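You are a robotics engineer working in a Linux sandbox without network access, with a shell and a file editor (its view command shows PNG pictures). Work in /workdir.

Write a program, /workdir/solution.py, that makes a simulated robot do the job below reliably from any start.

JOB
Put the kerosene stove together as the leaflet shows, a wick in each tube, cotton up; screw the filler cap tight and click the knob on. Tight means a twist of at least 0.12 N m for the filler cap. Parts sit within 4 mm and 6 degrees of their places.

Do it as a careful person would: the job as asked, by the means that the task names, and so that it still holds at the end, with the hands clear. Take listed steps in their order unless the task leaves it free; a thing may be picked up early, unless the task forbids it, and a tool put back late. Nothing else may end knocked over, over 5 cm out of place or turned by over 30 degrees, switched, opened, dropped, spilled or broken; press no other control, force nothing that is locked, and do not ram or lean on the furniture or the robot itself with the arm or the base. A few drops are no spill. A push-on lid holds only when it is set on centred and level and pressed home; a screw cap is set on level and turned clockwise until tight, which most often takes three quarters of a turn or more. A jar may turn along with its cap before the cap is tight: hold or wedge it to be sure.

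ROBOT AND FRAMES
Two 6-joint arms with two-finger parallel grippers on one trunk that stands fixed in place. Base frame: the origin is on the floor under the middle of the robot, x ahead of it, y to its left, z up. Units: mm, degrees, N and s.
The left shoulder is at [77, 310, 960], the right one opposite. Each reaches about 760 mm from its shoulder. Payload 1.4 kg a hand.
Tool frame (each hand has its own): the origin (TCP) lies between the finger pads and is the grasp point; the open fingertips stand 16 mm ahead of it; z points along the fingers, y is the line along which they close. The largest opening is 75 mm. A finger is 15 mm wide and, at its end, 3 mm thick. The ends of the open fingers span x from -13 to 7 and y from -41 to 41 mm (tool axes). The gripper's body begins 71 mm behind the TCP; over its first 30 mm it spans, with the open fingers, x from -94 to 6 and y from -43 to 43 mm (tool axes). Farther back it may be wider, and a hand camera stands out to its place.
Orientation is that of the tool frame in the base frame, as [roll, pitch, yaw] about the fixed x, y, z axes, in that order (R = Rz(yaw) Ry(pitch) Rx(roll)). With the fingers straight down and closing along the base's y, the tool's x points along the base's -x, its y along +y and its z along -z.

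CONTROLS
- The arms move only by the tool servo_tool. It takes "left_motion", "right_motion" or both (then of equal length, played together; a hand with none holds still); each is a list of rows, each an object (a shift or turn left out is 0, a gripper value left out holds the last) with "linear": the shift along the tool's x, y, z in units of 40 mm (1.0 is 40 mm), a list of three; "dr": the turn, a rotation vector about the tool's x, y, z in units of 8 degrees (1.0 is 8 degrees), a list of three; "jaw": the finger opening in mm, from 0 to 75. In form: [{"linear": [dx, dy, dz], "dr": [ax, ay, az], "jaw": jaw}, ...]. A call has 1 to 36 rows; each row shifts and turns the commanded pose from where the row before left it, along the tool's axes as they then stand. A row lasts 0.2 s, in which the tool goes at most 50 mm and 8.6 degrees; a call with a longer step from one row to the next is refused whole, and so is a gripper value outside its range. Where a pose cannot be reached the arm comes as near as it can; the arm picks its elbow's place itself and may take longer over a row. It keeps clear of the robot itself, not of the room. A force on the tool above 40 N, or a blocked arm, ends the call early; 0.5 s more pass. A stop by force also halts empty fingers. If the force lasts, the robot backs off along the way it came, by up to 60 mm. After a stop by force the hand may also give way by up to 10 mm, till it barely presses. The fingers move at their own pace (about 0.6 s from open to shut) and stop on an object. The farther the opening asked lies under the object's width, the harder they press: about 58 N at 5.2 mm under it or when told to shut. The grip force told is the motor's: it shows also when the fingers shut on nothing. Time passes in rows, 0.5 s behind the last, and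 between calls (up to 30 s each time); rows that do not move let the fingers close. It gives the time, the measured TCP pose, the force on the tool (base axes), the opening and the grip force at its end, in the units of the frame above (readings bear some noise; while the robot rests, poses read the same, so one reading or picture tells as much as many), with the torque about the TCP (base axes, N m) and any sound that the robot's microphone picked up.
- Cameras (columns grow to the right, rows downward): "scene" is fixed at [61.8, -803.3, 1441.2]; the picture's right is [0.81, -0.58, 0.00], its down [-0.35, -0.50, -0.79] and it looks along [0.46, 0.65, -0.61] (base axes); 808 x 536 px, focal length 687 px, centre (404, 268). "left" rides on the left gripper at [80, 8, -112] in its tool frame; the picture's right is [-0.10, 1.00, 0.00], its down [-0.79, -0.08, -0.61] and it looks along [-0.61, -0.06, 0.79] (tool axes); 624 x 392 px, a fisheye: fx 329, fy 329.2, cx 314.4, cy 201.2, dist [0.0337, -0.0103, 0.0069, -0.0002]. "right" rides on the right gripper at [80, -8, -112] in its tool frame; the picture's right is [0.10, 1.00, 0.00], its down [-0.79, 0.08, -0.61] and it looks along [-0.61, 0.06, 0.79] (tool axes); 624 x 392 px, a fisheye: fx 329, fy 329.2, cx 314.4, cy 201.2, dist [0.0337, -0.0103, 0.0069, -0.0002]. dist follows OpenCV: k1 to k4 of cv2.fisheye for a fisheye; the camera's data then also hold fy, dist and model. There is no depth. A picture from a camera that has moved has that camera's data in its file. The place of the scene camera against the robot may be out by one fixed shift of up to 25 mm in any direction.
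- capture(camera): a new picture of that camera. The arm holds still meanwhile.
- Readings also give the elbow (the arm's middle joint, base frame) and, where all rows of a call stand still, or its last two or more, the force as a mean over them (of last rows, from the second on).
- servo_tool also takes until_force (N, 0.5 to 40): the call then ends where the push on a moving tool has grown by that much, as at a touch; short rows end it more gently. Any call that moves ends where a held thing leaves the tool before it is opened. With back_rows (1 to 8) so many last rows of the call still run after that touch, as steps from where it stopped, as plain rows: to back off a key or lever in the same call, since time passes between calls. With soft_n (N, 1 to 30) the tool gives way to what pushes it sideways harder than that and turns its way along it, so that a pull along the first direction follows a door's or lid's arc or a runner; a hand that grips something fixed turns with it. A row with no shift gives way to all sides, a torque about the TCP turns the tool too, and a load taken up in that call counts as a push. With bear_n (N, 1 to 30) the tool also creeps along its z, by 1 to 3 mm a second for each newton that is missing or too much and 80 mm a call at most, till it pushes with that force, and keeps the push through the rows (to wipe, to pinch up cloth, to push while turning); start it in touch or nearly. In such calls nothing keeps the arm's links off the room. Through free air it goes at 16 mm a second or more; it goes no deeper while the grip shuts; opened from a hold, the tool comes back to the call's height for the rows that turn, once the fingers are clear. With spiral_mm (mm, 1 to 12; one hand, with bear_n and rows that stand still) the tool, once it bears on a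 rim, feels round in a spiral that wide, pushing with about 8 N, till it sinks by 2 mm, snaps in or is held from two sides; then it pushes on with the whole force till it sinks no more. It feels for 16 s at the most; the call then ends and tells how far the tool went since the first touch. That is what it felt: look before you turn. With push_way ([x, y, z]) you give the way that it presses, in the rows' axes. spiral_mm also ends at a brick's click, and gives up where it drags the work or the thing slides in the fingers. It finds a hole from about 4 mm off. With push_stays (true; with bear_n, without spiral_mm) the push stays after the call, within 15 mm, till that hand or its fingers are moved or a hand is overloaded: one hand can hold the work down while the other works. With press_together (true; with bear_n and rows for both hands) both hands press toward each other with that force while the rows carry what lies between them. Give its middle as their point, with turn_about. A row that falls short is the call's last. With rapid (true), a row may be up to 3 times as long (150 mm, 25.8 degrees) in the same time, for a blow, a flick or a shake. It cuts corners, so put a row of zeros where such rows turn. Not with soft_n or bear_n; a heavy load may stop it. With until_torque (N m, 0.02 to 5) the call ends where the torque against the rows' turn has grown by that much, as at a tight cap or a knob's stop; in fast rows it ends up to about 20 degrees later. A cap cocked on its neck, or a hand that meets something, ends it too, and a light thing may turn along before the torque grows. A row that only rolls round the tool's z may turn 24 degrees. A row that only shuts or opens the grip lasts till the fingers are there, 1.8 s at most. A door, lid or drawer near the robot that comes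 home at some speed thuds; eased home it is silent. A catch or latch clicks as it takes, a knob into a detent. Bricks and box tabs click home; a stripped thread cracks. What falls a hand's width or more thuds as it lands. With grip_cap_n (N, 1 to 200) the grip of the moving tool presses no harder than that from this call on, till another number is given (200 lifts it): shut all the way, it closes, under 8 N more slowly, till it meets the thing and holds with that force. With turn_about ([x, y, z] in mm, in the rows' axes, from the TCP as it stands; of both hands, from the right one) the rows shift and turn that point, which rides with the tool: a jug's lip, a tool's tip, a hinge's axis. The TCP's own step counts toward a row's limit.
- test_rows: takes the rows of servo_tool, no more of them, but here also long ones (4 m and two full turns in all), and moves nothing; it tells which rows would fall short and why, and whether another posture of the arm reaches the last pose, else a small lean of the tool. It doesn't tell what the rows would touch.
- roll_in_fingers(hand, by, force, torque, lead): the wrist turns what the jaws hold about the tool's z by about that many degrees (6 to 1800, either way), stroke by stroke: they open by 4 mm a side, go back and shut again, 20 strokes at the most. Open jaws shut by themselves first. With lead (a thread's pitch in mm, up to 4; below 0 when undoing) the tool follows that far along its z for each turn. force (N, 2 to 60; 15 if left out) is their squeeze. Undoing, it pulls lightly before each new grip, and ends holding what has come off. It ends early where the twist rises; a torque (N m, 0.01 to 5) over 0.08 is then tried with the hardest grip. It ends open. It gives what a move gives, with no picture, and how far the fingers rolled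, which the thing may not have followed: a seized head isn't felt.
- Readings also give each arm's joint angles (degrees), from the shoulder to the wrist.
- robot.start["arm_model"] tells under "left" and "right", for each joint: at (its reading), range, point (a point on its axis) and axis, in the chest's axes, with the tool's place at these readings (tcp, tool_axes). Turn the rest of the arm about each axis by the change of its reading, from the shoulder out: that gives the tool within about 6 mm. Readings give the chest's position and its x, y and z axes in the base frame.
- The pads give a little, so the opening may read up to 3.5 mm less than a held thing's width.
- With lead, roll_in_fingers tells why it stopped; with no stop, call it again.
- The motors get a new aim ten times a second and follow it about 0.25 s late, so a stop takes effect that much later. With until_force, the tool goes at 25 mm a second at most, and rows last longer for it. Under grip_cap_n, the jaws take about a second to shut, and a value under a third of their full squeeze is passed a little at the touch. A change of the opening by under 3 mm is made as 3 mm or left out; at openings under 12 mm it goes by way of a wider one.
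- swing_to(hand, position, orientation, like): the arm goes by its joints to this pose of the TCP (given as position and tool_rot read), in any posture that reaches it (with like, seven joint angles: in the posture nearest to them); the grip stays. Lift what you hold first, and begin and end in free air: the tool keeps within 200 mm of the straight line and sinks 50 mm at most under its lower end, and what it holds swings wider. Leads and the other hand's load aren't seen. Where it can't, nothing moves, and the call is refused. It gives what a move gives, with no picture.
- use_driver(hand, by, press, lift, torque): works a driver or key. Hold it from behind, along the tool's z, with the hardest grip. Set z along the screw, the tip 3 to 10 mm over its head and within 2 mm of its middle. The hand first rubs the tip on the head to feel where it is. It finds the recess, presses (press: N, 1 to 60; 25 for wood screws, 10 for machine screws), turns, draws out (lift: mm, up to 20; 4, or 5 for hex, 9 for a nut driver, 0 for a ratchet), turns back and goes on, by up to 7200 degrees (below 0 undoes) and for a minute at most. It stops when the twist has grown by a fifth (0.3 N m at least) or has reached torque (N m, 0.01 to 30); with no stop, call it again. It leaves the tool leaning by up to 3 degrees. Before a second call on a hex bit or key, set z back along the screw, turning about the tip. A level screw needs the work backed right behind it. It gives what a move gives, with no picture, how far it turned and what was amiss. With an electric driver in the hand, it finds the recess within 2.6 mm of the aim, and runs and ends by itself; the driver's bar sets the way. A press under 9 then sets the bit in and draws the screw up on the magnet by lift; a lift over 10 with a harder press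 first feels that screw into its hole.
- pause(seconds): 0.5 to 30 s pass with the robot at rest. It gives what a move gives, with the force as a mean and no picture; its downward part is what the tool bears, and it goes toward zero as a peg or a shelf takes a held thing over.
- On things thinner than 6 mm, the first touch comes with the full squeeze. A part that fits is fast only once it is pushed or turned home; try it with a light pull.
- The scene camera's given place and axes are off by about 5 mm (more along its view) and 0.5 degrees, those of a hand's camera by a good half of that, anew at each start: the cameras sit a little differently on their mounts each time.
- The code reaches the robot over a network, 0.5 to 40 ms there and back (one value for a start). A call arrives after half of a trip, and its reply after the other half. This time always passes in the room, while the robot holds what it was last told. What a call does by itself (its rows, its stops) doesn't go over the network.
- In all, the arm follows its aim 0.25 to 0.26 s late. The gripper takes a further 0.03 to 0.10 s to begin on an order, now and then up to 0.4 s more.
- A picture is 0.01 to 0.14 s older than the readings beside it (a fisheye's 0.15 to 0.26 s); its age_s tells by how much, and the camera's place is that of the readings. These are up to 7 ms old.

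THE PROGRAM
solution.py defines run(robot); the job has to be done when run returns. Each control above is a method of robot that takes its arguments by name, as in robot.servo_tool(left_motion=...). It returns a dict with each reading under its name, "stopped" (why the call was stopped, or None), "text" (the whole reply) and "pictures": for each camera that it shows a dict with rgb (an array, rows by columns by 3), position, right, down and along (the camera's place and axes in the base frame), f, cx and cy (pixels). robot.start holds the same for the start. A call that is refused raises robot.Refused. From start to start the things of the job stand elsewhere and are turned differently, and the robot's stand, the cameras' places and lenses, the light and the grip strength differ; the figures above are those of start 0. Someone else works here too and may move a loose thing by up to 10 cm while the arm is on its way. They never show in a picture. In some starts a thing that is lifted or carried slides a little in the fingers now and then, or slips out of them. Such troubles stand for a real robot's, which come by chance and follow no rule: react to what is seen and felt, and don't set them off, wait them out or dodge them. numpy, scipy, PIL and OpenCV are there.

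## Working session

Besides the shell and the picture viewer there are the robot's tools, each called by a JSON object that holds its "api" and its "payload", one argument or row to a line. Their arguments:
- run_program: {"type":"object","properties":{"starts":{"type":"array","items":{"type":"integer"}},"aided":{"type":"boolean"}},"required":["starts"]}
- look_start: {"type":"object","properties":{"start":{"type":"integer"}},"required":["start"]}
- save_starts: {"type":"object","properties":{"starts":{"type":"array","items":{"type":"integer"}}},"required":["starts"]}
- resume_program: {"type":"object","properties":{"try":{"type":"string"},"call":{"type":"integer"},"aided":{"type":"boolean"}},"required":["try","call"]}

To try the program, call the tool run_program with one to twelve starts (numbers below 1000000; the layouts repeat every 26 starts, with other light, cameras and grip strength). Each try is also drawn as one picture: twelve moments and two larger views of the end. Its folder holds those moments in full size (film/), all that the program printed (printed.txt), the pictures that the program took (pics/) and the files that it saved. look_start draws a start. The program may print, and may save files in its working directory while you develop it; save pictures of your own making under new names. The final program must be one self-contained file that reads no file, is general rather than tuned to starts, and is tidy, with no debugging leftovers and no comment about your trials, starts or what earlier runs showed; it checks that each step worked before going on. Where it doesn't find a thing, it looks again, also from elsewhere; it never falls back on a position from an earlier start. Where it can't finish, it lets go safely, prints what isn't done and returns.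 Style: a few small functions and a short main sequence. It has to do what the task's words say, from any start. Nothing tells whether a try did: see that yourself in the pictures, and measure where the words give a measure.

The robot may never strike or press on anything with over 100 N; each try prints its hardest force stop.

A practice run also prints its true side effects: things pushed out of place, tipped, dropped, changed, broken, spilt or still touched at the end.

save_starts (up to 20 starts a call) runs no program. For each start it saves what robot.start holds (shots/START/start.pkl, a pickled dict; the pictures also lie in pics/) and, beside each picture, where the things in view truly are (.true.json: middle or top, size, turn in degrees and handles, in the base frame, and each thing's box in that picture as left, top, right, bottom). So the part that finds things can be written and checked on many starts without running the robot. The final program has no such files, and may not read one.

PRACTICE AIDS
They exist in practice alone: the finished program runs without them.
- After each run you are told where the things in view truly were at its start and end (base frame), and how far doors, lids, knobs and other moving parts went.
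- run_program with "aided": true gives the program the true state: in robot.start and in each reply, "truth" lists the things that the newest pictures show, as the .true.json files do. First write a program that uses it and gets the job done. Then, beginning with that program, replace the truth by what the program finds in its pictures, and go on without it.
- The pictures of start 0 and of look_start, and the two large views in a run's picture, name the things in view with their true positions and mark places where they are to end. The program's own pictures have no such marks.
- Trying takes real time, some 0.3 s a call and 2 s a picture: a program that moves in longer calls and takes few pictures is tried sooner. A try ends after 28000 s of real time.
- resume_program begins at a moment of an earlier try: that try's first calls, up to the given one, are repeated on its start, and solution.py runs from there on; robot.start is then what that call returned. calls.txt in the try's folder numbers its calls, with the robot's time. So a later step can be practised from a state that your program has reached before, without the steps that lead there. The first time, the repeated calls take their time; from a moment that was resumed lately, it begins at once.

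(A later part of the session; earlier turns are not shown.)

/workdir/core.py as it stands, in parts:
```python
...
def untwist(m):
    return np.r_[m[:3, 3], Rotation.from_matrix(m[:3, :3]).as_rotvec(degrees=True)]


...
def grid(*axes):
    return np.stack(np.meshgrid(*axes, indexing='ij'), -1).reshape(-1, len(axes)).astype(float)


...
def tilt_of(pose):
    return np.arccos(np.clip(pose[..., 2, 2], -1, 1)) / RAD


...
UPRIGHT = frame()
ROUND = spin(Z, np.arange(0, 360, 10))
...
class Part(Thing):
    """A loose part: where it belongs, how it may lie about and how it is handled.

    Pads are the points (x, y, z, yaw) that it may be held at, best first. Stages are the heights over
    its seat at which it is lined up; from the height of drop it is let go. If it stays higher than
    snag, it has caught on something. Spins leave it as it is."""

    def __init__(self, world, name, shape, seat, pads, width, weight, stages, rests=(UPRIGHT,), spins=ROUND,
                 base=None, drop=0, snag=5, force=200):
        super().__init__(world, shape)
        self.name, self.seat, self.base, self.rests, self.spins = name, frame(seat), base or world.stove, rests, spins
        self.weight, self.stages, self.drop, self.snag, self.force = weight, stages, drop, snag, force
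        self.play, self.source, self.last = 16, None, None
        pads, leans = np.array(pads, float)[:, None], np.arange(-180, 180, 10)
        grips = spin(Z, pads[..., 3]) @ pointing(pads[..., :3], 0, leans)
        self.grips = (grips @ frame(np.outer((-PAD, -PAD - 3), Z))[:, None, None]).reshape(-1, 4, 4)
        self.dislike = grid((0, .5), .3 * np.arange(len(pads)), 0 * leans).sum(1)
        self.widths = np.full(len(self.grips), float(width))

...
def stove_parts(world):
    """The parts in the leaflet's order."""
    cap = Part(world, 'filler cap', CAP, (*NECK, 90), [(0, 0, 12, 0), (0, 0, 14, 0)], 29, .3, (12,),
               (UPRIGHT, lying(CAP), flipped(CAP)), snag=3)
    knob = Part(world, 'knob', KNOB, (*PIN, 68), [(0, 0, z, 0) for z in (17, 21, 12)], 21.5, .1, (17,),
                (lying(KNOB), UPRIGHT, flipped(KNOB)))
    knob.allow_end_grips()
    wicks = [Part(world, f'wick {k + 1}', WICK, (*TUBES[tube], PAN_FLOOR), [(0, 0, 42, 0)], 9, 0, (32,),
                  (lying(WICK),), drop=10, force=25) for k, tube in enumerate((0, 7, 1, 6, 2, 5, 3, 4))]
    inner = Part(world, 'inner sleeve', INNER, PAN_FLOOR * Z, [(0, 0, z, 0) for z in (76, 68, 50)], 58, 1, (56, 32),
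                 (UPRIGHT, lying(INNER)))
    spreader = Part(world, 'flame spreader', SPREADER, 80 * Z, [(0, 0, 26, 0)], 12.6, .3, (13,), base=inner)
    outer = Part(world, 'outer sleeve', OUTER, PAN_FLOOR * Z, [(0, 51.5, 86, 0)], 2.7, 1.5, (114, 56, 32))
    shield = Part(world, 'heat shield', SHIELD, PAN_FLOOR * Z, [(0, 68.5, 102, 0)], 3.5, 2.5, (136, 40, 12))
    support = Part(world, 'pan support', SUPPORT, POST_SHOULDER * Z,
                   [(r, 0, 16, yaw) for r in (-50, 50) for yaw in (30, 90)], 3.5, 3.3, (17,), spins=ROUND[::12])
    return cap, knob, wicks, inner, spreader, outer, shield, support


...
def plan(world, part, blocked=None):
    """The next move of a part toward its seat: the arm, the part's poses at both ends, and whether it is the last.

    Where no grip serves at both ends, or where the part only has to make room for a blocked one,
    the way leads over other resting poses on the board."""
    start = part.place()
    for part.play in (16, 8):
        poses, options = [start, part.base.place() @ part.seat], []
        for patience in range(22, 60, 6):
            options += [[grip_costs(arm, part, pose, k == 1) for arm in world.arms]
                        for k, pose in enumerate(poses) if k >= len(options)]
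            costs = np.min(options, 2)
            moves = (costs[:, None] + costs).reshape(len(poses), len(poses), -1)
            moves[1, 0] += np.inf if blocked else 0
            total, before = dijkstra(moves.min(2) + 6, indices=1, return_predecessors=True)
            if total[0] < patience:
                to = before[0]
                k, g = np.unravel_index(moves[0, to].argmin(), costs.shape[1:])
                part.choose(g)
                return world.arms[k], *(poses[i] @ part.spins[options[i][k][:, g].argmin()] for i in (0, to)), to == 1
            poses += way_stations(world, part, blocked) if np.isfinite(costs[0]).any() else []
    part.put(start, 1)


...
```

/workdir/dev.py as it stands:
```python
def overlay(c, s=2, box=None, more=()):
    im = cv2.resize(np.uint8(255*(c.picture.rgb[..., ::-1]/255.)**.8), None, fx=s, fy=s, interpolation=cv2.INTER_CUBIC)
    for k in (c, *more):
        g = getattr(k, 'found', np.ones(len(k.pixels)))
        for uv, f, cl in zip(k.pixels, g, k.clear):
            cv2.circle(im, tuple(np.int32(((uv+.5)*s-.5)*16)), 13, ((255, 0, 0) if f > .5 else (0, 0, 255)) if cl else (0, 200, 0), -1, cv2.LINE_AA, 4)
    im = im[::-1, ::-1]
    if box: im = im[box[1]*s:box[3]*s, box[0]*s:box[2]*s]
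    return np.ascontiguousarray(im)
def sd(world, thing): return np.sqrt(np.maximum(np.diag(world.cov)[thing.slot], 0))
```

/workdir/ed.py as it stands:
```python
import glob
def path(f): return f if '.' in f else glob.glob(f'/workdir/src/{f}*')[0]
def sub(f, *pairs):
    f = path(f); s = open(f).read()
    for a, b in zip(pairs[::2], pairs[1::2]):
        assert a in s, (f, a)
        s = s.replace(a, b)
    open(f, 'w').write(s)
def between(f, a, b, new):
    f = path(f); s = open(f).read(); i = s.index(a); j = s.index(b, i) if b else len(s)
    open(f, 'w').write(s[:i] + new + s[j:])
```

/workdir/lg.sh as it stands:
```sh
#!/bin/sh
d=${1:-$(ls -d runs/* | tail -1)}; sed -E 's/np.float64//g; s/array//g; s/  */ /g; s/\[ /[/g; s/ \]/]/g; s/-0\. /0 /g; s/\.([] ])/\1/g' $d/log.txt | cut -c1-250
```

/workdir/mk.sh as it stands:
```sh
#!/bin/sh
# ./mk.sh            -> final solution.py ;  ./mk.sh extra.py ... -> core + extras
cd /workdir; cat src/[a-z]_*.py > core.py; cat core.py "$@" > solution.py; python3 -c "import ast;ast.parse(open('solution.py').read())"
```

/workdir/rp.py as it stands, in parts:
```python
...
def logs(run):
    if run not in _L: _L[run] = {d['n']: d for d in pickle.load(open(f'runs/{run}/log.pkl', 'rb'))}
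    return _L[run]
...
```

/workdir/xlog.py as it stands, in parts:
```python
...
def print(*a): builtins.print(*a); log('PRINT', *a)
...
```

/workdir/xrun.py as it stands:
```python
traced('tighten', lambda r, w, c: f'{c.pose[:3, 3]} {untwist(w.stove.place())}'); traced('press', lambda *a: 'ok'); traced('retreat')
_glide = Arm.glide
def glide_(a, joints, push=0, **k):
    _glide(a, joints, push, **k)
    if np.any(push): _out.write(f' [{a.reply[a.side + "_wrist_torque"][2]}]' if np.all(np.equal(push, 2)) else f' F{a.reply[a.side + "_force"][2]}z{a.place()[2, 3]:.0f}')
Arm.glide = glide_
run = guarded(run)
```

```bash
cd /workdir && export OMP_NUM_THREADS=1; python3 - <<'E'
from ed import *
sub('e_parts',"Pads are the points (x, y, z, yaw) that it may be held at, best first. Stages are the heights over\n    its seat","Pads are the points (x, y, z, yaw, dislike) that it may be held at. Stages are the heights over\n    its seat",
"grid((0, .5), .3 * np.arange(len(pads)), 0 * leans)","grid((0, .5), pads[:, 0, 4], 0 * leans)",
"[(0, 0, 12, 0), (0, 0, 14, 0)], 29, .3, (12,),\n               (UPRIGHT","[(0, 0, 12, 0, 0), (0, 0, 14, 0, 1.5), (-3, 0, 16, 0, 5)], 29, .3,\n               (12,), (UPRIGHT",
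"[(0, 0, z, 0) for z in (17, 21, 12)], 21.5, .1, (17,),\n                (lying","[(0, 0, z, 0, abs(z - 18) / 10) for z in (17, 21, 12)], 21.5, .1,\n                (17,), (lying",
"[(0, 0, 42, 0)]","[(0, 0, 42, 0, 0)]",
"[(0, 0, z, 0) for z in (76, 68, 50)], 58, 1, (56, 32),\n                 (UPRIGHT","[(0, 0, z, 0, (76 - z) / 26) for z in (76, 68, 50)],\n                 58, 1, (56, 32), (UPRIGHT",
"[(0, 0, 26, 0)]","[(0, 0, 26, 0, 0)]","[(0, 51.5, 86, 0)]","[(0, 51.5, 86, 0, 0)]","[(0, 68.5, 102, 0)]","[(0, 68.5, 102, 0, 0)]",
"[(r, 0, 16, yaw) for r in (-50, 50) for yaw in (30, 90)], 3.5, 3.3, (17,), spins=ROUND[::12])","[(r, 0, 16, yaw, .3 * (r > 0)) for r in (-50, 50) for yaw in (30, 90)], 3.5, 3.3, (17,),\n                   spins=ROUND[::12])")
E
./mk.sh dev.py xlog.py xrun.py; (timeout 560 python3 fake.py 14 7 12 13 > /tmp/f1.txt 2>&1 & timeout 560 python3 fake.py 18 16 17 24 > /tmp/f2.txt 2>&1; wait); cat /tmp/f1.txt /tmp/f2.txt
```

```text
14: none outer:r(-25,20)(13,20)*[  22. -194.] filler:r(-7,-20)(130,-20)[5s] turn:r(90,40)120z12 knob:r(-73,-0)(-26,-0)*[-178. -289.]E[18s] knob:r(64,30)(-100,-60)[5s] inner:r(-33,20)(30,20) flame:r(30,20)(30,20) outer:r(-17,30)(40,30) heat:r(-7,30)(50,30) pan:l(3,30)(-30,30) | 53s 245 calls
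7: filler:l(-2,0)(-150,0) turn:r(90,40)120z12 knob:r(67,-0)(-75,10)*[ -81. -278.]E[10s] knob:r(15,30)(140,-60) inner:r(68,30)(30,30) flame:r(30,30)(30,30) outer:r(-14,40)(50,40) heat:r(10,40)(60,40) pan:l(-42,30)(-30,30) | 30s 233 calls
12: filler:l(-0,-5)(-140,-30)[6s] turn:r(100,40)120z12 knob:r(22,-0)(26,10)*[  -7. -351.]E[25s] knob:r(-64,-30)(90,60) inner:r(-13,20)(40,20) flame:r(112,40)(50,40) outer:l(-50,30)(-30,30) heat:r(3,40)(60,40) pan:l(12,20)(-30,20) | 51s 238 calls
13: filler:r(-18,-12)(150,-40)!blind turn:r(90,40)120z12 knob:r(-117,40)(140,-50) inner:r(-18,30)(30,30) flame:r(47,20)(30,20) outer:r(-30,30)(50,30) heat:r(4,40)(50,40) pan:l(2,30)(-30,30) | 22s 220 calls
18: filler:l(-23,60)(-60,60)[8s] turn:r(90,40)120z12 knob:r(-17,29)(-90,-60) inner:r(-1,40)(40,40) flame:r(30,40)(20,40) outer:r(-57,40)(50,40) heat:r(3,50)(40,50) pan:l(-77,50)(-30,50) | 25s 217 calls
16: filler:r(171,23)(80,50) turn:r(90,40)120z12 knob:r(-46,20)(26,0)*[ -30. -296.]E[17s] knob:r(116,-30)(80,60) inner:r(-25,30)(30,30) flame:r(20,20)(30,20) outer:r(-38,30)(50,30) heat:r(10,31)(50,40) pan:l(-33,30)(-30,30) | 40s 229 calls
17: filler:l(-4,0)(-120,0) turn:r(90,40)110z12 knob:r(85,-29)(80,60) inner:r(10,40)(40,40) flame:l(-50,30)(-30,30) outer:r(-14,20)(21,20)*[-130. -225.] outer:l(-39,40)(-20,40) heat:r(23,50)(60,50) pan:l(-40,30)(-30,30) | 22s 241 calls
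24: filler:r(18,-3)(140,-30) turn:r(90,40)120z12 none none ##knob: no grip for the knob inner:r(6,20)(23,20)*[-188. -256.][6s] inner:r(23,-30)(-0,60) flame:r(41,20)(30,20) outer:r(-42,30)(40,30) heat:r(11,30)(50,30) pan:l(31,30)(-30,30) | 94s 209 calls
```

```bash
cd /workdir && python3 - <<'E'
from ed import *
sub('g_plan',"range(22, 60, 6)","range(22, 80, 6)")
E
./mk.sh dev.py xlog.py xrun.py
```

```text
(no output)
```

{"api": "run_program", "payload": {
  "starts": [66,70,64,65,76,55,61,77],
  "aided": true
}}

```text
start 66: the program ran to its end; ended at 1599 s after 720 calls; force stops 0; side effects: none; picture: runs/030_start66/film.png
truly, at the start (base frame, mm): stove wick middle [275.0, 255.0, 778.0], turned -90.0 degrees; stove wick middle [275.0, 217.0, 778.0], turned -90.0 degrees; stove wick middle [275.0, 179.0, 778.0], turned -90.0 degrees; stove wick middle [275.0, 141.0, 778.0], turned -90.0 degrees; stove wick middle [275.0, 103.0, 778.0], turned -90.0 degrees; stove wick middle [275.0, 65.0, 778.0], turned -90.0 degrees; stove wick middle [275.0, 27.0, 778.0], turned -90.0 degrees; stove wick middle [275.0, -11.0, 778.0], turned -90.0 degrees; inner burner sleeve middle [354.0, -477.0, 796.0], turned -163.0 degrees; outer burner sleeve middle [340.0, -358.0, 800.0], turned -175.0 degrees; heat shield middle [506.0, -406.0, 808.0], turned 123.0 degrees; flame spreader middle [320.0, -245.0, 766.0], turned -90.0 degrees; pan support middle [471.0, 163.0, 765.0], turned -177.0 degrees; filler cap middle [205.0, -349.0, 749.0], turned -37.0 degrees; lever knob middle [242.0, -204.0, 763.0], turned -163.0 degrees; stove tank middle [433.0, -80.0, 855.0], turned -90.0 degrees
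truly, at the end (base frame, mm): stove wick middle [419.0, -117.0, 853.0], turned -140.0 degrees; stove wick middle [472.0, -65.0, 853.0], turned -139.0 degrees; inner burner sleeve middle [435.0, -80.0, 871.0], turned -103.0 degrees; outer burner sleeve middle [436.0, -79.0, 875.0], turned -112.0 degrees; heat shield middle [435.0, -80.0, 883.0], turned -176.0 degrees; flame spreader middle [436.0, -80.0, 921.0], turned -90.0 degrees; pan support middle [435.0, -81.0, 960.0], turned 150.0 degrees; filler cap middle [346.0, -51.0, 845.0], turned 95.0 degrees; lever knob middle [326.0, -136.0, 832.0], turned -126.0 degrees

start 70: the program ran to its end; ended at 2659 s after 1056 calls; force stops 0; side effects: none; picture: runs/030_start70/film.png
truly, at the start (base frame, mm): stove wick middle [425.0, 255.0, 778.0], turned -90.0 degrees; stove wick middle [425.0, 217.0, 778.0], turned -90.0 degrees; stove wick middle [425.0, 179.0, 778.0], turned -90.0 degrees; stove wick middle [425.0, 141.0, 778.0], turned -90.0 degrees; stove wick middle [425.0, 103.0, 778.0], turned -90.0 degrees; stove wick middle [425.0, 65.0, 778.0], turned -90.0 degrees; stove wick middle [425.0, 27.0, 778.0], turned -90.0 degrees; stove wick middle [425.0, -11.0, 778.0], turned -90.0 degrees; inner burner sleeve middle [504.0, -490.0, 796.0], turned 109.0 degrees; outer burner sleeve middle [391.0, -401.0, 800.0], turned -7.0 degrees; heat shield middle [672.0, -406.0, 808.0], turned 23.0 degrees; flame spreader middle [470.0, -245.0, 766.0], turned -90.0 degrees; pan support middle [609.0, 202.0, 765.0], turned -17.0 degrees; filler cap middle [354.0, -311.0, 749.0], turned 7.0 degrees; lever knob middle [431.0, -155.0, 763.0], turned 163.0 degrees; cream work board middle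 [540.0, -80.0, 753.0], turned -90.0 degrees
truly, at the end (base frame, mm): stove wick middle [547.0, -95.0, 853.0], turned -169.0 degrees; stove wick middle [548.0, -64.0, 853.0], turned -120.0 degrees; stove wick middle [569.0, -117.0, 853.0], turned 159.0 degrees; stove wick middle [569.0, -43.0, 853.0], turned -121.0 degrees; stove wick middle [599.0, -117.0, 853.0], turned -141.0 degrees; stove wick middle [621.0, -96.0, 853.0], turned -142.0 degrees; inner burner sleeve middle [586.0, -79.0, 871.0], turned 147.0 degrees; outer burner sleeve middle [391.0, -401.0, 800.0], turned -7.0 degrees; heat shield middle [520.0, -367.0, 808.0], turned 19.0 degrees; flame spreader middle [587.0, -78.0, 921.0], turned -40.0 degrees; pan support middle [518.0, 145.0, 773.0], turned -42.0 degrees; filler cap middle [495.0, -50.0, 845.0], turned -25.0 degrees; lever knob middle [475.0, -135.0, 832.0], turned -142.0 degrees
the heat shield is not where it was; trying again
the pan support is not where it was; trying again
no grip for the outer sleeve; trying again
no grip for the outer sleeve; trying again
no grip for the outer sleeve; trying again
gave up on the outer sleeve. Not done: outer sleeve, heat shield, pan support

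start 64: the program ran to its end; ended at 3194 s after 1274 calls; force stops 0; side effects: none; picture: runs/030_start64/film.png
truly, at the start (base frame, mm): stove wick middle [275.0, 355.0, 778.0], turned -90.0 degrees; stove wick middle [275.0, 317.0, 778.0], turned -90.0 degrees; stove wick middle [275.0, 279.0, 778.0], turned -90.0 degrees; stove wick middle [275.0, 241.0, 778.0], turned -90.0 degrees; stove wick middle [275.0, 203.0, 778.0], turned -90.0 degrees; stove wick middle [275.0, 165.0, 778.0], turned -90.0 degrees; stove wick middle [275.0, 127.0, 778.0], turned -90.0 degrees; stove wick middle [275.0, 89.0, 778.0], turned -90.0 degrees; inner burner sleeve middle [322.0, -363.0, 796.0], turned -33.0 degrees; outer burner sleeve middle [250.0, -223.0, 800.0], turned -30.0 degrees; heat shield middle [435.0, -203.0, 808.0], turned 93.0 degrees; flame spreader middle [224.0, 32.0, 766.0], turned -88.0 degrees; pan support middle [422.0, 369.0, 765.0], turned -168.0 degrees; filler cap middle [205.0, 114.0, 755.0], turned 96.0 degrees; lever knob middle [237.0, -102.0, 763.0], turned -68.0 degrees; stove tank middle [433.0, 20.0, 855.0], turned -90.0 degrees
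truly, at the end (base frame, mm): stove wick middle [422.0, -18.0, 853.0], turned 25.0 degrees; stove wick middle [477.0, 31.0, 853.0], turned -147.0 degrees; inner burner sleeve middle [439.0, 18.0, 871.0], turned -8.0 degrees; outer burner sleeve middle [440.0, 18.0, 875.0], turned 8.0 degrees; heat shield middle [440.0, 18.0, 883.0], turned 102.0 degrees; flame spreader middle [440.0, 18.0, 921.0], turned -170.0 degrees; pan support middle [440.0, 17.0, 960.0], turned 146.0 degrees; filler cap middle [352.0, 52.0, 845.0], turned -42.0 degrees; lever knob middle [328.0, -31.0, 832.0], turned -69.0 degrees
the wick 1 does not go in; trying again
the wick 1 is not to be seen; trying again
the wick 1 is not to be seen; trying again
the wick 1 is not to be seen; trying again
the inner sleeve is not where it was; trying again
the heat shield is not where it was; trying again
the left arm was stopped: stopped in row 8 (left hand): the held thing left the tool; the commanded pose is now the measured one; trying again

start 65: the program ran to its end; ended at 1730 s after 800 calls; force stops 0; side effects: none; picture: runs/030_start65/film.png
truly, at the start (base frame, mm): stove wick middle [325.0, 305.0, 778.0], turned -90.0 degrees; stove wick middle [325.0, 267.0, 778.0], turned -90.0 degrees; stove wick middle [325.0, 229.0, 778.0], turned -90.0 degrees; stove wick middle [325.0, 191.0, 778.0], turned -90.0 degrees; stove wick middle [325.0, 153.0, 778.0], turned -90.0 degrees; stove wick middle [325.0, 115.0, 778.0], turned -90.0 degrees; stove wick middle [325.0, 77.0, 778.0], turned -90.0 degrees; stove wick middle [325.0, 39.0, 778.0], turned -90.0 degrees; inner burner sleeve middle [523.0, -437.0, 796.0], turned -38.0 degrees; outer burner sleeve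 middle [355.0, -315.0, 800.0], turned -90.0 degrees; heat shield middle [548.0, -258.0, 808.0], turned 84.0 degrees; flame spreader middle [301.0, -195.0, 766.0], turned -163.0 degrees; pan support middle [509.0, 241.0, 765.0], turned -178.0 degrees; filler cap middle [259.0, -7.0, 755.0], turned 31.0 degrees; lever knob middle [397.0, -449.0, 763.0], turned 63.0 degrees; cream work board middle [440.0, -30.0, 753.0], turned -90.0 degrees
truly, at the end (base frame, mm): stove wick middle [470.0, -67.0, 853.0], turned -83.0 degrees; inner burner sleeve middle [487.0, -28.0, 871.0], turned 13.0 degrees; outer burner sleeve middle [485.0, -28.0, 875.0], turned -10.0 degrees; heat shield middle [486.0, -28.0, 883.0], turned 135.0 degrees; flame spreader middle [489.0, -28.0, 921.0], turned 166.0 degrees; pan support middle [485.0, -30.0, 960.0], turned 150.0 degrees; filler cap middle [396.0, -1.0, 845.0], turned -177.0 degrees; lever knob middle [377.0, -85.0, 832.0], turned 168.0 degrees
the knob does not go in; trying again

start 76: the program ran to its end; ended at 2593 s after 947 calls; force stops 0; side effects: none; picture: runs/030_start76/film.png
truly, at the start (base frame, mm): stove wick middle [325.0, 255.0, 778.0], turned -90.0 degrees; stove wick middle [325.0, 217.0, 778.0], turned -90.0 degrees; stove wick middle [325.0, 179.0, 778.0], turned -90.0 degrees; stove wick middle [325.0, 141.0, 778.0], turned -90.0 degrees; stove wick middle [325.0, 103.0, 778.0], turned -90.0 degrees; stove wick middle [325.0, 65.0, 778.0], turned -90.0 degrees; stove wick middle [325.0, 27.0, 778.0], turned -90.0 degrees; stove wick middle [325.0, -11.0, 778.0], turned -90.0 degrees; inner burner sleeve middle [514.0, -565.0, 769.0], turned 6.0 degrees; outer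 burner sleeve middle [388.0, -462.0, 800.0], turned 18.0 degrees; heat shield middle [584.0, -330.0, 808.0], turned -79.0 degrees; flame spreader middle [307.0, -149.0, 766.0], turned 171.0 degrees; pan support middle [450.0, 236.0, 765.0], turned 91.0 degrees; filler cap middle [258.0, 7.0, 755.0], turned 114.0 degrees; lever knob middle [246.0, -74.0, 754.0], turned 176.0 degrees; stove tank middle [483.0, -80.0, 855.0], turned -90.0 degrees
truly, at the end (base frame, mm): stove wick middle [325.0, 255.0, 778.0], turned -90.0 degrees; stove wick middle [325.0, 217.0, 778.0], turned -90.0 degrees; stove wick middle [325.0, 179.0, 778.0], turned -90.0 degrees; stove wick middle [469.0, -43.0, 853.0], turned -121.0 degrees; stove wick middle [499.0, -117.0, 853.0], turned -160.0 degrees; stove wick middle [499.0, -43.0, 853.0], turned -149.0 degrees; stove wick middle [521.0, -95.0, 853.0], turned -169.0 degrees; stove wick middle [522.0, -64.0, 853.0], turned -140.0 degrees; inner burner sleeve middle [514.0, -565.0, 769.0], turned 6.0 degrees; outer burner sleeve middle [388.0, -462.0, 800.0], turned 18.0 degrees; heat shield middle [584.0, -330.0, 808.0], turned -79.0 degrees; flame spreader middle [307.0, -149.0, 766.0], turned 171.0 degrees; pan support middle [450.0, 236.0, 765.0], turned 91.0 degrees; filler cap middle [395.0, -51.0, 845.0], turned -137.0 degrees; lever knob middle [376.0, -135.0, 832.0], turned 22.0 degrees
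the knob is not where it was; trying again
the wick 6 is not where it was; trying again
the wick 6 is not to be seen; trying again
the wick 6 is not to be seen; trying again
the wick 6 is not to be seen; trying again
the wick 6 is not to be seen; trying again
the wick 6 is not to be seen; trying again
the wick 6 is not to be seen; trying again
the wick 6 is not where it was; trying again
gave up on the wick 6. Not done: wick 6, wick 7, wick 8, inner sleeve, flame spreader, outer sleeve, heat shield, pan support

start 55: the program ran to its end; ended at 2473 s after 1101 calls; force stops 0; side effects: none; picture: runs/030_start55/film.png
truly, at the start (base frame, mm): stove wick middle [375.0, 305.0, 778.0], turned -90.0 degrees; stove wick middle [375.0, 267.0, 778.0], turned -90.0 degrees; stove wick middle [375.0, 229.0, 778.0], turned -90.0 degrees; stove wick middle [375.0, 191.0, 778.0], turned -90.0 degrees; stove wick middle [375.0, 153.0, 778.0], turned -90.0 degrees; stove wick middle [375.0, 115.0, 778.0], turned -90.0 degrees; stove wick middle [375.0, 77.0, 778.0], turned -90.0 degrees; stove wick middle [375.0, 39.0, 778.0], turned -90.0 degrees; inner burner sleeve middle [539.0, -438.0, 796.0], turned -88.0 degrees; outer burner sleeve middle [397.0, -347.0, 800.0], turned 85.0 degrees; heat shield middle [672.0, -257.0, 807.0], turned -150.0 degrees; flame spreader middle [440.0, -197.0, 766.0], turned -82.0 degrees; pan support middle [567.0, 278.0, 765.0], turned 12.0 degrees; filler cap middle [331.0, -34.0, 761.0], turned -14.0 degrees; lever knob middle [293.0, -221.0, 754.0], turned -180.0 degrees; cream work board middle [490.0, -30.0, 753.0], turned -90.0 degrees
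truly, at the end (base frame, mm): inner burner sleeve middle [538.0, -34.0, 871.0], turned -46.0 degrees; outer burner sleeve middle [538.0, -35.0, 875.0], turned 173.0 degrees; heat shield middle [537.0, -35.0, 883.0], turned -121.0 degrees; flame spreader middle [539.0, -33.0, 921.0], turned -82.0 degrees; pan support middle [537.0, -35.0, 960.0], turned 29.0 degrees; filler cap middle [448.0, -5.0, 845.0], turned -5.0 degrees; lever knob middle [427.0, -89.0, 832.0], turned -50.0 degrees
the right arm was stopped: out of reach; trying again
the right arm was stopped: out of reach; trying again
the right arm was stopped: out of reach; trying again

start 61: the program ran to its end; ended at 2005 s after 843 calls; force stops 0; side effects: none; picture: runs/030_start61/film.png
truly, at the start (base frame, mm): stove wick middle [375.0, 205.0, 778.0], turned -90.0 degrees; stove wick middle [375.0, 167.0, 778.0], turned -90.0 degrees; stove wick middle [375.0, 129.0, 778.0], turned -90.0 degrees; stove wick middle [375.0, 91.0, 778.0], turned -90.0 degrees; stove wick middle [375.0, 53.0, 778.0], turned -90.0 degrees; stove wick middle [375.0, 15.0, 778.0], turned -90.0 degrees; stove wick middle [375.0, -23.0, 778.0], turned -90.0 degrees; stove wick middle [375.0, -61.0, 778.0], turned -90.0 degrees; inner burner sleeve middle [557.0, -616.0, 770.0], turned -175.0 degrees; outer burner sleeve middle [397.0, -483.0, 800.0], turned 162.0 degrees; heat shield middle [573.0, -367.0, 808.0], turned 25.0 degrees; flame spreader middle [420.0, -295.0, 766.0], turned -90.0 degrees; pan support middle [553.0, 164.0, 765.0], turned -117.0 degrees; filler cap middle [325.0, -105.0, 761.0], turned 123.0 degrees; lever knob middle [302.0, 64.0, 751.0], turned -175.0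 degrees; cream work board middle [490.0, -130.0, 753.0], turned -90.0 degrees
truly, at the end (base frame, mm): outer burner sleeve middle [536.0, -129.0, 875.0], turned -116.0 degrees; heat shield middle [535.0, -129.0, 883.0], turned 74.0 degrees; flame spreader middle [538.0, -130.0, 921.0], turned -70.0 degrees; pan support middle [536.0, -130.0, 960.0], turned -90.0 degrees; filler cap middle [446.0, -101.0, 845.0], turned 52.0 degrees; lever knob middle [426.0, -185.0, 832.0], turned 158.0 degrees
the filler cap is not where it was; trying again
the filler cap is not where it was; trying again
the filler cap is not where it was; trying again

start 77: the program ran to its end; ended at 1555 s after 685 calls; force stops 0; side effects: none; picture: runs/030_start77/film.png
truly, at the start (base frame, mm): stove wick middle [275.0, 205.0, 778.0], turned -90.0 degrees; stove wick middle [275.0, 167.0, 778.0], turned -90.0 degrees; stove wick middle [275.0, 129.0, 778.0], turned -90.0 degrees; stove wick middle [275.0, 91.0, 778.0], turned -90.0 degrees; stove wick middle [275.0, 53.0, 778.0], turned -90.0 degrees; stove wick middle [275.0, 15.0, 778.0], turned -90.0 degrees; stove wick middle [275.0, -23.0, 778.0], turned -90.0 degrees; stove wick middle [275.0, -61.0, 778.0], turned -90.0 degrees; inner burner sleeve middle [433.0, -611.0, 769.0], turned 1.0 degrees; outer burner sleeve middle [282.0, -483.0, 800.0], turned -27.0 degrees; heat shield middle [484.0, -402.0, 808.0], turned 15.0 degrees; flame spreader middle [320.0, -295.0, 766.0], turned -90.0 degrees; pan support middle [424.0, 107.0, 765.0], turned 1.0 degrees; filler cap middle [233.0, 48.0, 761.0], turned 169.0 degrees; lever knob middle [245.0, -103.0, 763.0], turned 86.0 degrees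; stove tank middle [433.0, -130.0, 855.0], turned -90.0 degrees
truly, at the end (base frame, mm): inner burner sleeve middle [434.0, -130.0, 871.0], turned 105.0 degrees; outer burner sleeve middle [435.0, -129.0, 875.0], turned 75.0 degrees; heat shield middle [434.0, -130.0, 883.0], turned 75.0 degrees; flame spreader middle [434.0, -130.0, 921.0], turned -60.0 degrees; pan support middle [434.0, -131.0, 960.0], turned 30.0 degrees; filler cap middle [345.0, -101.0, 845.0], turned 59.0 degrees; lever knob middle [325.0, -186.0, 832.0], turned -124.0 degrees; enamel tumbler middle [495.0, 585.0, 778.0], turned -90.0 degrees; chai holder middle [330.0, 690.0, 749.0], turned -90.0 degrees
```

```bash
cd /workdir; ./lg.sh runs/030_start76 | grep -B14 -A25 -m1 "wick 6 is not where" | cut -c1-200
```

```text
 p137 c433 r wick 5 0.37* 0.29 d [-0.8 0.4 0 0.4 0.8 0] at [-159.7 221.3 63.7] true[-0.3 -1.3 0.3] t1/1
< pick 26.3s width 8.9 force 32.8
> insert c433 wick 5 right
 p139 c437 lr wick 5 0.73* 0.61* 0.82 0.58 d [-1.2 0.1 0.8 0.1 0.2 -0] at [-14.4 36.9 149.9] true[-1.6 -1 0.1] t1/0
 p141 c443 lr wick 5 0.72* 0.61* 0.70 0.61 d [-0.1 0 0.1 0 -0.1 0] at [-15.2 35.3 133.2] true[-1.7 -0.6 -0.2] t1/0
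 p143 c446 lr wick 5 0.47* 0.49* 0.52 0.52 d [0 0 0 0 -0.1 0] at [-14.5 35.7 110.2] true[-1.3 -0.9 -0.2] t1/0
< insert 45.3s eyes 2 at [-0.5 -1 8.9 0 -0.4 -0]
> seated c448 wick 5
 p145 c450 lr wick 5 0.68* 0.49* 0.67 0.54 d [0.6 0.3 0.8 -0.1 -0.2 0] at [-14.5 36 102.2] true[-1.2 -0.3 -1.2] t0/0
< seated 3.7s True [0.6 0.3 0.8 -0.1 -0.2 0]
> plan c451 wick 6
< plan 0.5s right pick(yaw 70 lean 20) place(yaw 40 lean 20) pad [0 0 42] w 9.0+16 final True [-15 -38.3 75.5]
> pick c451 wick 6 right
 p146 c453 r wick 6 0.18* 0.17 d [0 0 0 0 0 0] at [-160 259 25.9] true[0 0 0.1] t0/0
PRINT the wick 6 is not where it was; trying again
> retreat c455
> survey c461
< survey 9.4s wick-
> survey c463
 p148 identify wick 6 0.50 [-160 259.8 25.9] true[0 -0.8 0.1] t0/0
< survey 17.1s wick-
> survey c468
 p150 identify wick 6 0.69 [-159.8 259.2 25.9] true[-0.2 -0.2 0.1] t0/0
 p153 identify wick 6 0.59 [-103.9 -423.1 5] true[117.9 386.1 96] t0/90
< survey 46.1s wick-
> survey c483
 p156 identify wick 6 0.70 [-99.3 -422.7 5] true[113.3 385.7 96] t0/90
 p157 identify wick 6 0.59 [228.3 -599.8 -7] true[-214.3 562.8 108] t0/90
 p160 identify wick 6 0.69 [-43.4 -56 101.4] true[56.6 18.5 -0.4] t0/0
 p162 identify wick 6 0.61 [-11.8 -29.7 101.4] true[25.5 -7.7 -0.4] t0/0
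 p163 c501 right stove 0.00 0.00 [0 0 0 0 0 0] [-0.4 -0.4 0 0 0 0.1]
< survey 58.5s wick-
> survey c501
 p165 identify wick 6 0.48 [-6.5 -32.9 101.4] true[20.3 -4.5 -0.4] t0/0
 p166 identify wick 6 0.51 [-7.9 -13.7 101.4] true[21.7 -23.7 -0.4] t0/0
 p167 identify wick 6 0.57 [85.1 -442.2 5] true[-71.1 405.2 96] t0/90
 p168 identify wick 6 0.55 [100.8 -419.7 -7] true[-86.8 382.7 108] t0/90
 p170 identify wick 6 0.58 [4.1 -26.5 101.4] true[9.7 -11 -0.4] t0/0
< survey 55.3s wick-
> survey c517
```

```bash
cd /workdir && ./lg.sh runs/030_start70 | sed -n '/seated.*flame/,$p' | grep -v "^ p.*stove" | cut -c1-190 | head -90
```

```text
> seated c569 flame spreader
 p201 c571 lr flame spreader 0.62* 0.76* 0.64 0.76 d [1.2 1.1 0.7 -0.6 1.1 0] at [2.4 1.2 170.1] true[-0.6 0.1 -1.1] t0/1
< seated 3.3s True [1.2 1.1 0.7 -0.6 1.1 0]
> plan c572 outer sleeve
< plan 29.5s none
> plan c572 heat shield outer sleeve
< plan 1.6s right pick(yaw 20 lean 40) place(yaw 9 lean 40) pad [0 68.5 102] w 3.5+16 final False [9.7 -286 0]
> pick c572 heat shield right
 p202 c574 r heat shield 0.69* 0.69 d [-0.4 -0.9 0.3 0 0 -0] at [88.9 -327.8 56.2] true[-1.9 1.8 -0.2] t0/0
 p203 c578 r heat shield 0.69* 0.68 d [-0.1 0.2 0.2 0 0 -0] at [88.7 -327.6 56.4] true[-1.7 1.6 -0.4] t0/0
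 p204 c583 r heat shield 0.69* 0.69 d [-0.2 0 0.2 0 0 0] at [88.5 -327.6 56.6] true[-1.5 1.6 -0.6] t0/0
 p205 c586 r heat shield 0.69* 0.69 d [0.6 -0.6 0.1 -0.7 0.3 0.6] at [92.8 -327.4 100.6] true[-1.8 2.4 -0.6] t1/1
< pick 41.7s width 3.0 force 53.1
> set_down c586 heat shield right
 p206 c588 r heat shield 0.67* 0.68 d [0 0 0.1 -0.1 -0.1 -0.1] at [15.8 -286.7 102.5] true[-0.8 1.7 -0.5] t1/1
 p207 c594 r heat shield 0.68* 0.68 d [0 0 0.1 -0.1 -0.1 -0] at [11.8 -284.8 77.3] true[-0.8 1.8 -0.3] t1/0
 p208 c597 r heat shield 0.67* 0.68 d [0 0 0.1 0 0 -0] at [10.5 -285.4 62.9] true[-1.5 1.4 0.1] t1/0
> plan c600 outer sleeve
< plan 28.9s none
> plan c600 heat shield outer sleeve
< plan 0.7s right pick(yaw 19 lean 20) place(yaw 17 lean 20) pad [0 68.5 102] w 3.5+16 final False [-30.2 -238 0]
> pick c600 heat shield right
 p209 c602 r heat shield 0.59* 0.59 d [1.9 -0.6 0.2 0 0 -0] at [11.7 -286 56.2] true[-1.7 2 -0.2] t0/0
 p210 c607 r heat shield 0.56* 0.56 d [0 0 0 0 0 0] at [11.7 -285.9 56.3] true[-1.7 1.9 -0.3] t0/0
 p211 c609 r heat shield 0.57* 0.57 d [0.1 0 0 0 0 0] at [11.7 -285.8 56.2] true[-1.7 1.8 -0.2] t0/0
 p212 c612 r heat shield 0.61 0.61* d [3.1 -1.1 2.7 -1.1 -0.2 0.4] at [15.7 -285.3 98.1] true[-1.7 1.3 -0.1] t1/1
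< pick 37.5s width 2.7 force 53.1
> set_down c612 heat shield right
 p213 c614 r heat shield 0.59* 0.60 d [-0.1 0.1 0.1 0 0 -0] at [-28.5 -238.3 99.3] true[-0.5 1.3 -0.3] t1/1
 p214 c620 r heat shield 0.57* 0.57 d [-0.1 0 0.1 0 0 -0] at [-29.3 -236.8 78.3] true[-0.7 1.8 -0.3] t0/0
 p215 c622 r heat shield 0.56* 0.56 d [-0.1 0 0 0 0 -0] at [-30.2 -237.3 62.8] true[0.2 2.3 -0.8] t0/0
> plan c625 outer sleeve
< plan 16.8s none
> plan c625 heat shield outer sleeve
< plan 1.1s right pick(yaw 17 lean 20) place(yaw 18 lean 20) pad [0 68.5 102] w 3.5+16 final False [-27.2 -222.1 0]
> pick c625 heat shield right
 p216 c627 r heat shield 0.59* 0.59 d [1.6 -1.5 0.2 0 0 0] at [-28.2 -239 56.2] true[-0.8 2 -0.2] t0/0
 p217 c632 r heat shield 0.59* 0.60 d [0 0 0.1 0 0 0] at [-28.2 -239.1 56.2] true[-0.8 2.1 -0.2] t0/0
 p218 c636 r heat shield 0.59* 0.59 d [0.1 0 0 0 0 0] at [-28.1 -239.1 56.3] true[-0.9 2.1 -0.3] t0/0
 p219 c639 r heat shield 0.61* 0.60 d [2 0.6 0.4 0 0.2 1.1] at [-22.3 -237.4 96.4] true[-0.7 1.4 -0.4] t1/1
< pick 36.1s width 2.9 force 53.0
> set_down c639 heat shield right
 p220 c641 r heat shield 0.62* 0.62 d [-0.1 0.1 0.1 0 0 -0] at [-25.6 -223 96.1] true[-0.4 1 -0.1] t1/1
 p221 c646 r heat shield 0.59* 0.60 d [-0.1 0 0 0 0 -0] at [-27.1 -221.8 75.7] true[-0.9 1.8 -0.7] t0/0
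 p222 c649 r heat shield 0.58* 0.58 d [0 0 0 0 0 -0] at [-26.7 -222.5 62.5] true[-0.3 1.5 -0.5] t0/0
> plan c652 outer sleeve
< plan 18.4s none
> plan c652 heat shield outer sleeve
< plan 1.1s right pick(yaw 18 lean 20) place(yaw 20 lean 20) pad [0 68.5 102] w 3.5+16 final False [-13.4 -242.2 0]
> pick c652 heat shield right
 p223 c654 r heat shield 0.59* 0.60 d [2.1 0.3 0.2 0 0 0] at [-25.3 -221.2 56.2] true[-0.7 1.2 -0.2] t0/0
 p224 c658 r heat shield 0.59* 0.59 d [0 0 0.1 0 0 0] at [-25.3 -221.2 56.3] true[-0.7 1.2 -0.3] t0/0
 p225 c663 r heat shield 0.57* 0.57 d [0 0 0 0 0 -0] at [-25.3 -221.2 56.3] true[-0.7 1.2 -0.3] t0/0
 p226 c666 r heat shield 0.60* 0.61 d [3 0.4 0.5 -0.2 -0.1 1.4] at [-19.7 -220.5 98.7] true[-0.3 1.5 -0.7] t1/1
< pick 35.3s width 3.1 force 52.6
> set_down c666 heat shield right
 p227 c668 r heat shield 0.59* 0.60 d [0 0 0.1 0 0 -0] at [-9.5 -246.1 104.7] true[-0.5 1.1 -0.7] t2/1
 p228 c674 r heat shield 0.56* 0.56 d [-0.1 0 0 0 0 -0] at [-12.9 -243.7 76.7] true[-1.1 1.7 -0.7] t0/0
 p229 c678 r heat shield 0.56* 0.57 d [-0.1 0 0 0 0 -0] at [-13.1 -241.6 62.3] true[-0.9 1.6 -0.3] t0/0
> plan c681 outer sleeve
< plan 30.4s none
> plan c681 heat shield outer sleeve
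< plan 0.5s right pick(yaw 20 lean 20) place(yaw 50 lean 20) pad [0 68.5 102] w 3.5+16 final False [-43.6 -210.1 0]
> pick c681 heat shield right
 p230 c683 r heat shield 0.60* 0.60 d [2.2 -0.4 0.2 0 0 -0] at [-11.3 -241.8 56.2] true[-0.7 1.8 -0.2] t0/0
 p231 c688 r heat shield 0.59* 0.59 d [0 0 0.1 0 0 0] at [-11.3 -241.7 56.3] true[-0.7 1.7 -0.3] t0/0
 p232 c690 r heat shield 0.57* 0.58 d [0 0 0 0 0 -0] at [-11.2 -241.7 56.3] true[-0.8 1.7 -0.3] t0/0
 p233 c694 r heat shield 0.60* 0.60 d [2.9 -1.1 1.7 -1 -0.1 1.4] at [-8.2 -241.9 100.9] true[-0.8 0.9 -0.9] t1/1
< pick 40.4s width 3.1 force 53.0
> set_down c694 heat shield right
 p234 c696 r heat shield 0.59* 0.60 d [-0.2 -0.2 0 -0.1 0.1 -0] at [-40.3 -210.9 98.5] true[0.3 1.9 -1.5] t1/1
 p235 c701 r heat shield 0.57* 0.59 d [-0.2 -0.1 0.1 -0.1 0 -0] at [-43.4 -208.7 78.3] true[0.4 2.7 -1.3] t0/0
 p236 c703 r heat shield 0.58* 0.59 d [-0.1 -0.1 0.1 0 0 -0] at [-43.2 -210.1 63.6] true[0.2 2.1 -0.6] t1/0
> retreat c706
> plan c711 outer sleeve
< plan 14.0s none
> plan c711 heat shield outer sleeve
< plan 1.0s right pick(yaw 50 lean 20) place(yaw 22 lean 20) pad [0 68.5 102] w 3.5+16 final False [-2.8 -253.1 0]
> pick c711 heat shield right
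 p237 c713 r heat shield 0.57* 0.58 d [2.4 -1.8 0.4 0 0 -0] at [-40.7 -209.4 56.4] true[-0.3 1.4 -0.4] t0/0
 p238 c718 r heat shield 0.56* 0.56 d [-0.1 -0.1 0.1 0 0 0] at [-40.7 -209.6 56.5] true[-0.3 1.6 -0.5] t0/0
 p239 c721 r heat shield 0.59* 0.58 d [-0.2 0 0.1 0 0 -0] at [-40.7 -209.9 56.6] true[-0.3 1.9 -0.6] t0/0
 p240 c724 r heat shield 0.57* 0.57 d [1.6 -0.5 0.6 -0.6 0.1 0.9] at [-38 -208.1 97.9] true[0 3.1 -0.9] t1/1
< pick 34.0s width 3.1 force 52.9
> set_down c724 heat shield right
 p241 c726 r heat shield 0.59* 0.61 d [0 0.3 0.2 0.1 0 -0] at [-0.1 -256.3 100.5] true[-0.9 1.3 -0.5] t1/1
 p242 c731 r heat shield 0.57* 0.58 d [0 0.1 0.1 0 0 -0] at [-2.2 -255.2 75.3] true[-0.8 1.2 -0.3] t0/0
 p243 c734 r heat shield 0.56* 0.57 d [-0.1 0 0 0 0 -0] at [-1.9 -253.3 64] true[-1.1 1.3 -0] t0/0
> plan c737 outer sleeve
< plan 28.3s none
```

```bash
cd /workdir && ./lg.sh runs/030_start70 | grep "identify outer\|find_stove" | head; python3 - <<'E'
from rp import *
L=logs('030_start70'); d=L[201]
for k,v in d['things'].items(): print(k, untwist(v), tilt_of(v))
E
python3 pv.py 030_start76 146 147 148 150 2>&1 | tail -1; cat pv.py zo.py
```

```text
> find_stove c0
< find_stove 32.9s [587.6 -86.8 745.8]
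 p5 identify outer sleeve 0.58 [-203.9 -267.6 48.1] true[9.9 -53.4 -0.1] t0/0
 p7 identify outer sleeve 0.83 [-194.3 -322 48] true[0.3 1 -0] t0/0
 p8 identify outer sleeve 0.84 [-194.7 -321.7 48] true[0.7 0.7 0] t0/0
 p13 identify outer sleeve 0.72 [-194.4 -322.2 48.1] true[0.4 1.2 -0.1] t0/0
stove [-0.15 -0.76  0.    0.    0.   -0.63] 6.557959812547711e-06
filler cap [-89.07  29.06  84.76  -0.62  -0.4   89.63] 0.6601412426599462
knob [-109.63  -54.62   66.06   -0.11    0.     -0.63] 0.10816534737119092
wick 1 [36.97 14.5  75.12  0.17 -0.02 -0.63] 0.1687302734326283
wick 2 [ 36.4  -16.71  74.72   0.05   0.27  -0.63] 0.2709139991500483
wick 3 [15.92 36.75 75.36  0.1  -0.04 -0.63] 0.10392705946325657
wick 4 [ 13.97 -38.04  75.23   0.21   0.06  -0.63] 0.21457744030908185
wick 5 [-15.28  36.25  74.98  -0.27   0.14  -0.63] 0.30624732038725383
wick 6 [-16.39 -37.51  75.35   0.02   0.05  -0.63] 0.05066712910679745
wick 7 [-36.96  14.89  74.7    0.01   0.03  -0.63] 0.0297969172128325
wick 8 [-37.73 -15.28  75.07   0.11  -0.1   -0.63] 0.14576076013767694
inner sleeve [ 1.18  0.7  75.35  0.51 -0.16 -0.63] 0.534419178862038
flame spreader [  0.95  -0.01 155.35   0.51  -0.16  -0.63] 0.534419178862038
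outer sleeve [-194.38 -322.16    0.07    0.      0.      0.01] 0.0
heat shield [  88.92 -326.79   -0.04    0.      0.      0.  ] 0.0
pan support [ 25.07 282.1    0.38   0.     0.    73.12] 0.0
"""pv.py run n1 n2 ...: sheet of raw hand pictures (upright)"""
import sys, glob, cv2
from tools import sheet
fs = sorted(glob.glob(f'runs/{sys.argv[1]}/pics/*_*t.png'), key=lambda f: int(f.split('/')[-1].split('_')[0]))
sheet([cv2.imread(fs[int(n) + 1])[::-1, ::-1].copy() for n in sys.argv[2:]], 3 if len(sys.argv) > 6 else 2, 'v/a.png', .8, labels=sys.argv[2:])
"""zo.py run name n1 n2 ... : zoomed raw pictures round a part with the model outline (from log.pkl)"""
from core import *
import sys, pickle
from tools import sheet
run, name = sys.argv[1:3]; L = {d['n']: d for d in pickle.load(open(f'runs/{run}/log.pkl', 'rb'))}; out = []
SH = dict(knob=KNOB, filler=CAP, wick=WICK, inner=INNER, outer=OUTER, heat=SHIELD, flame=SPREADER, pan=SUPPORT, stove=STOVE)[name.split()[0]]
for n in map(int, sys.argv[3:]):
    d = dict(L[n]); d['rgb'] = cv2.imread(sorted(__import__('glob').glob(f'runs/{run}/pics/*_*t.png'), key=lambda f: int(f.split('/')[-1].split('_')[0]))[n + 1])[..., ::-1]; p = Picture(d, None); P = inv(d['cam']) @ [v for k, v in d['things'].items() if k.startswith(name)][0]
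    c = p.project(apply(P, SH.middle))[0]; r = max(25, 1.35 * SH.radius / norm(apply(P, SH.middle)) * 329); s = 200 / r
    M = np.array([[-s, 0, 200 + s * c[0]], [0, -s, 200 + s * c[1]]]); im = cv2.warpAffine(np.ascontiguousarray(d['rgb'][..., ::-1]), M, (400, 400), flags=cv2.INTER_CUBIC)
    for uv in p.project(apply(P, SH.outline(inv(P)[:3, 3], SH.radius / 10)[0])): cv2.circle(im, tuple(np.int32((M @ [*uv, 1]) * 16)), 14, (255, 255, 0), -1, cv2.LINE_AA, 4)
    out.append(im)
sheet(out, 4, 'v/a.png', labels=sys.argv[3:])
```

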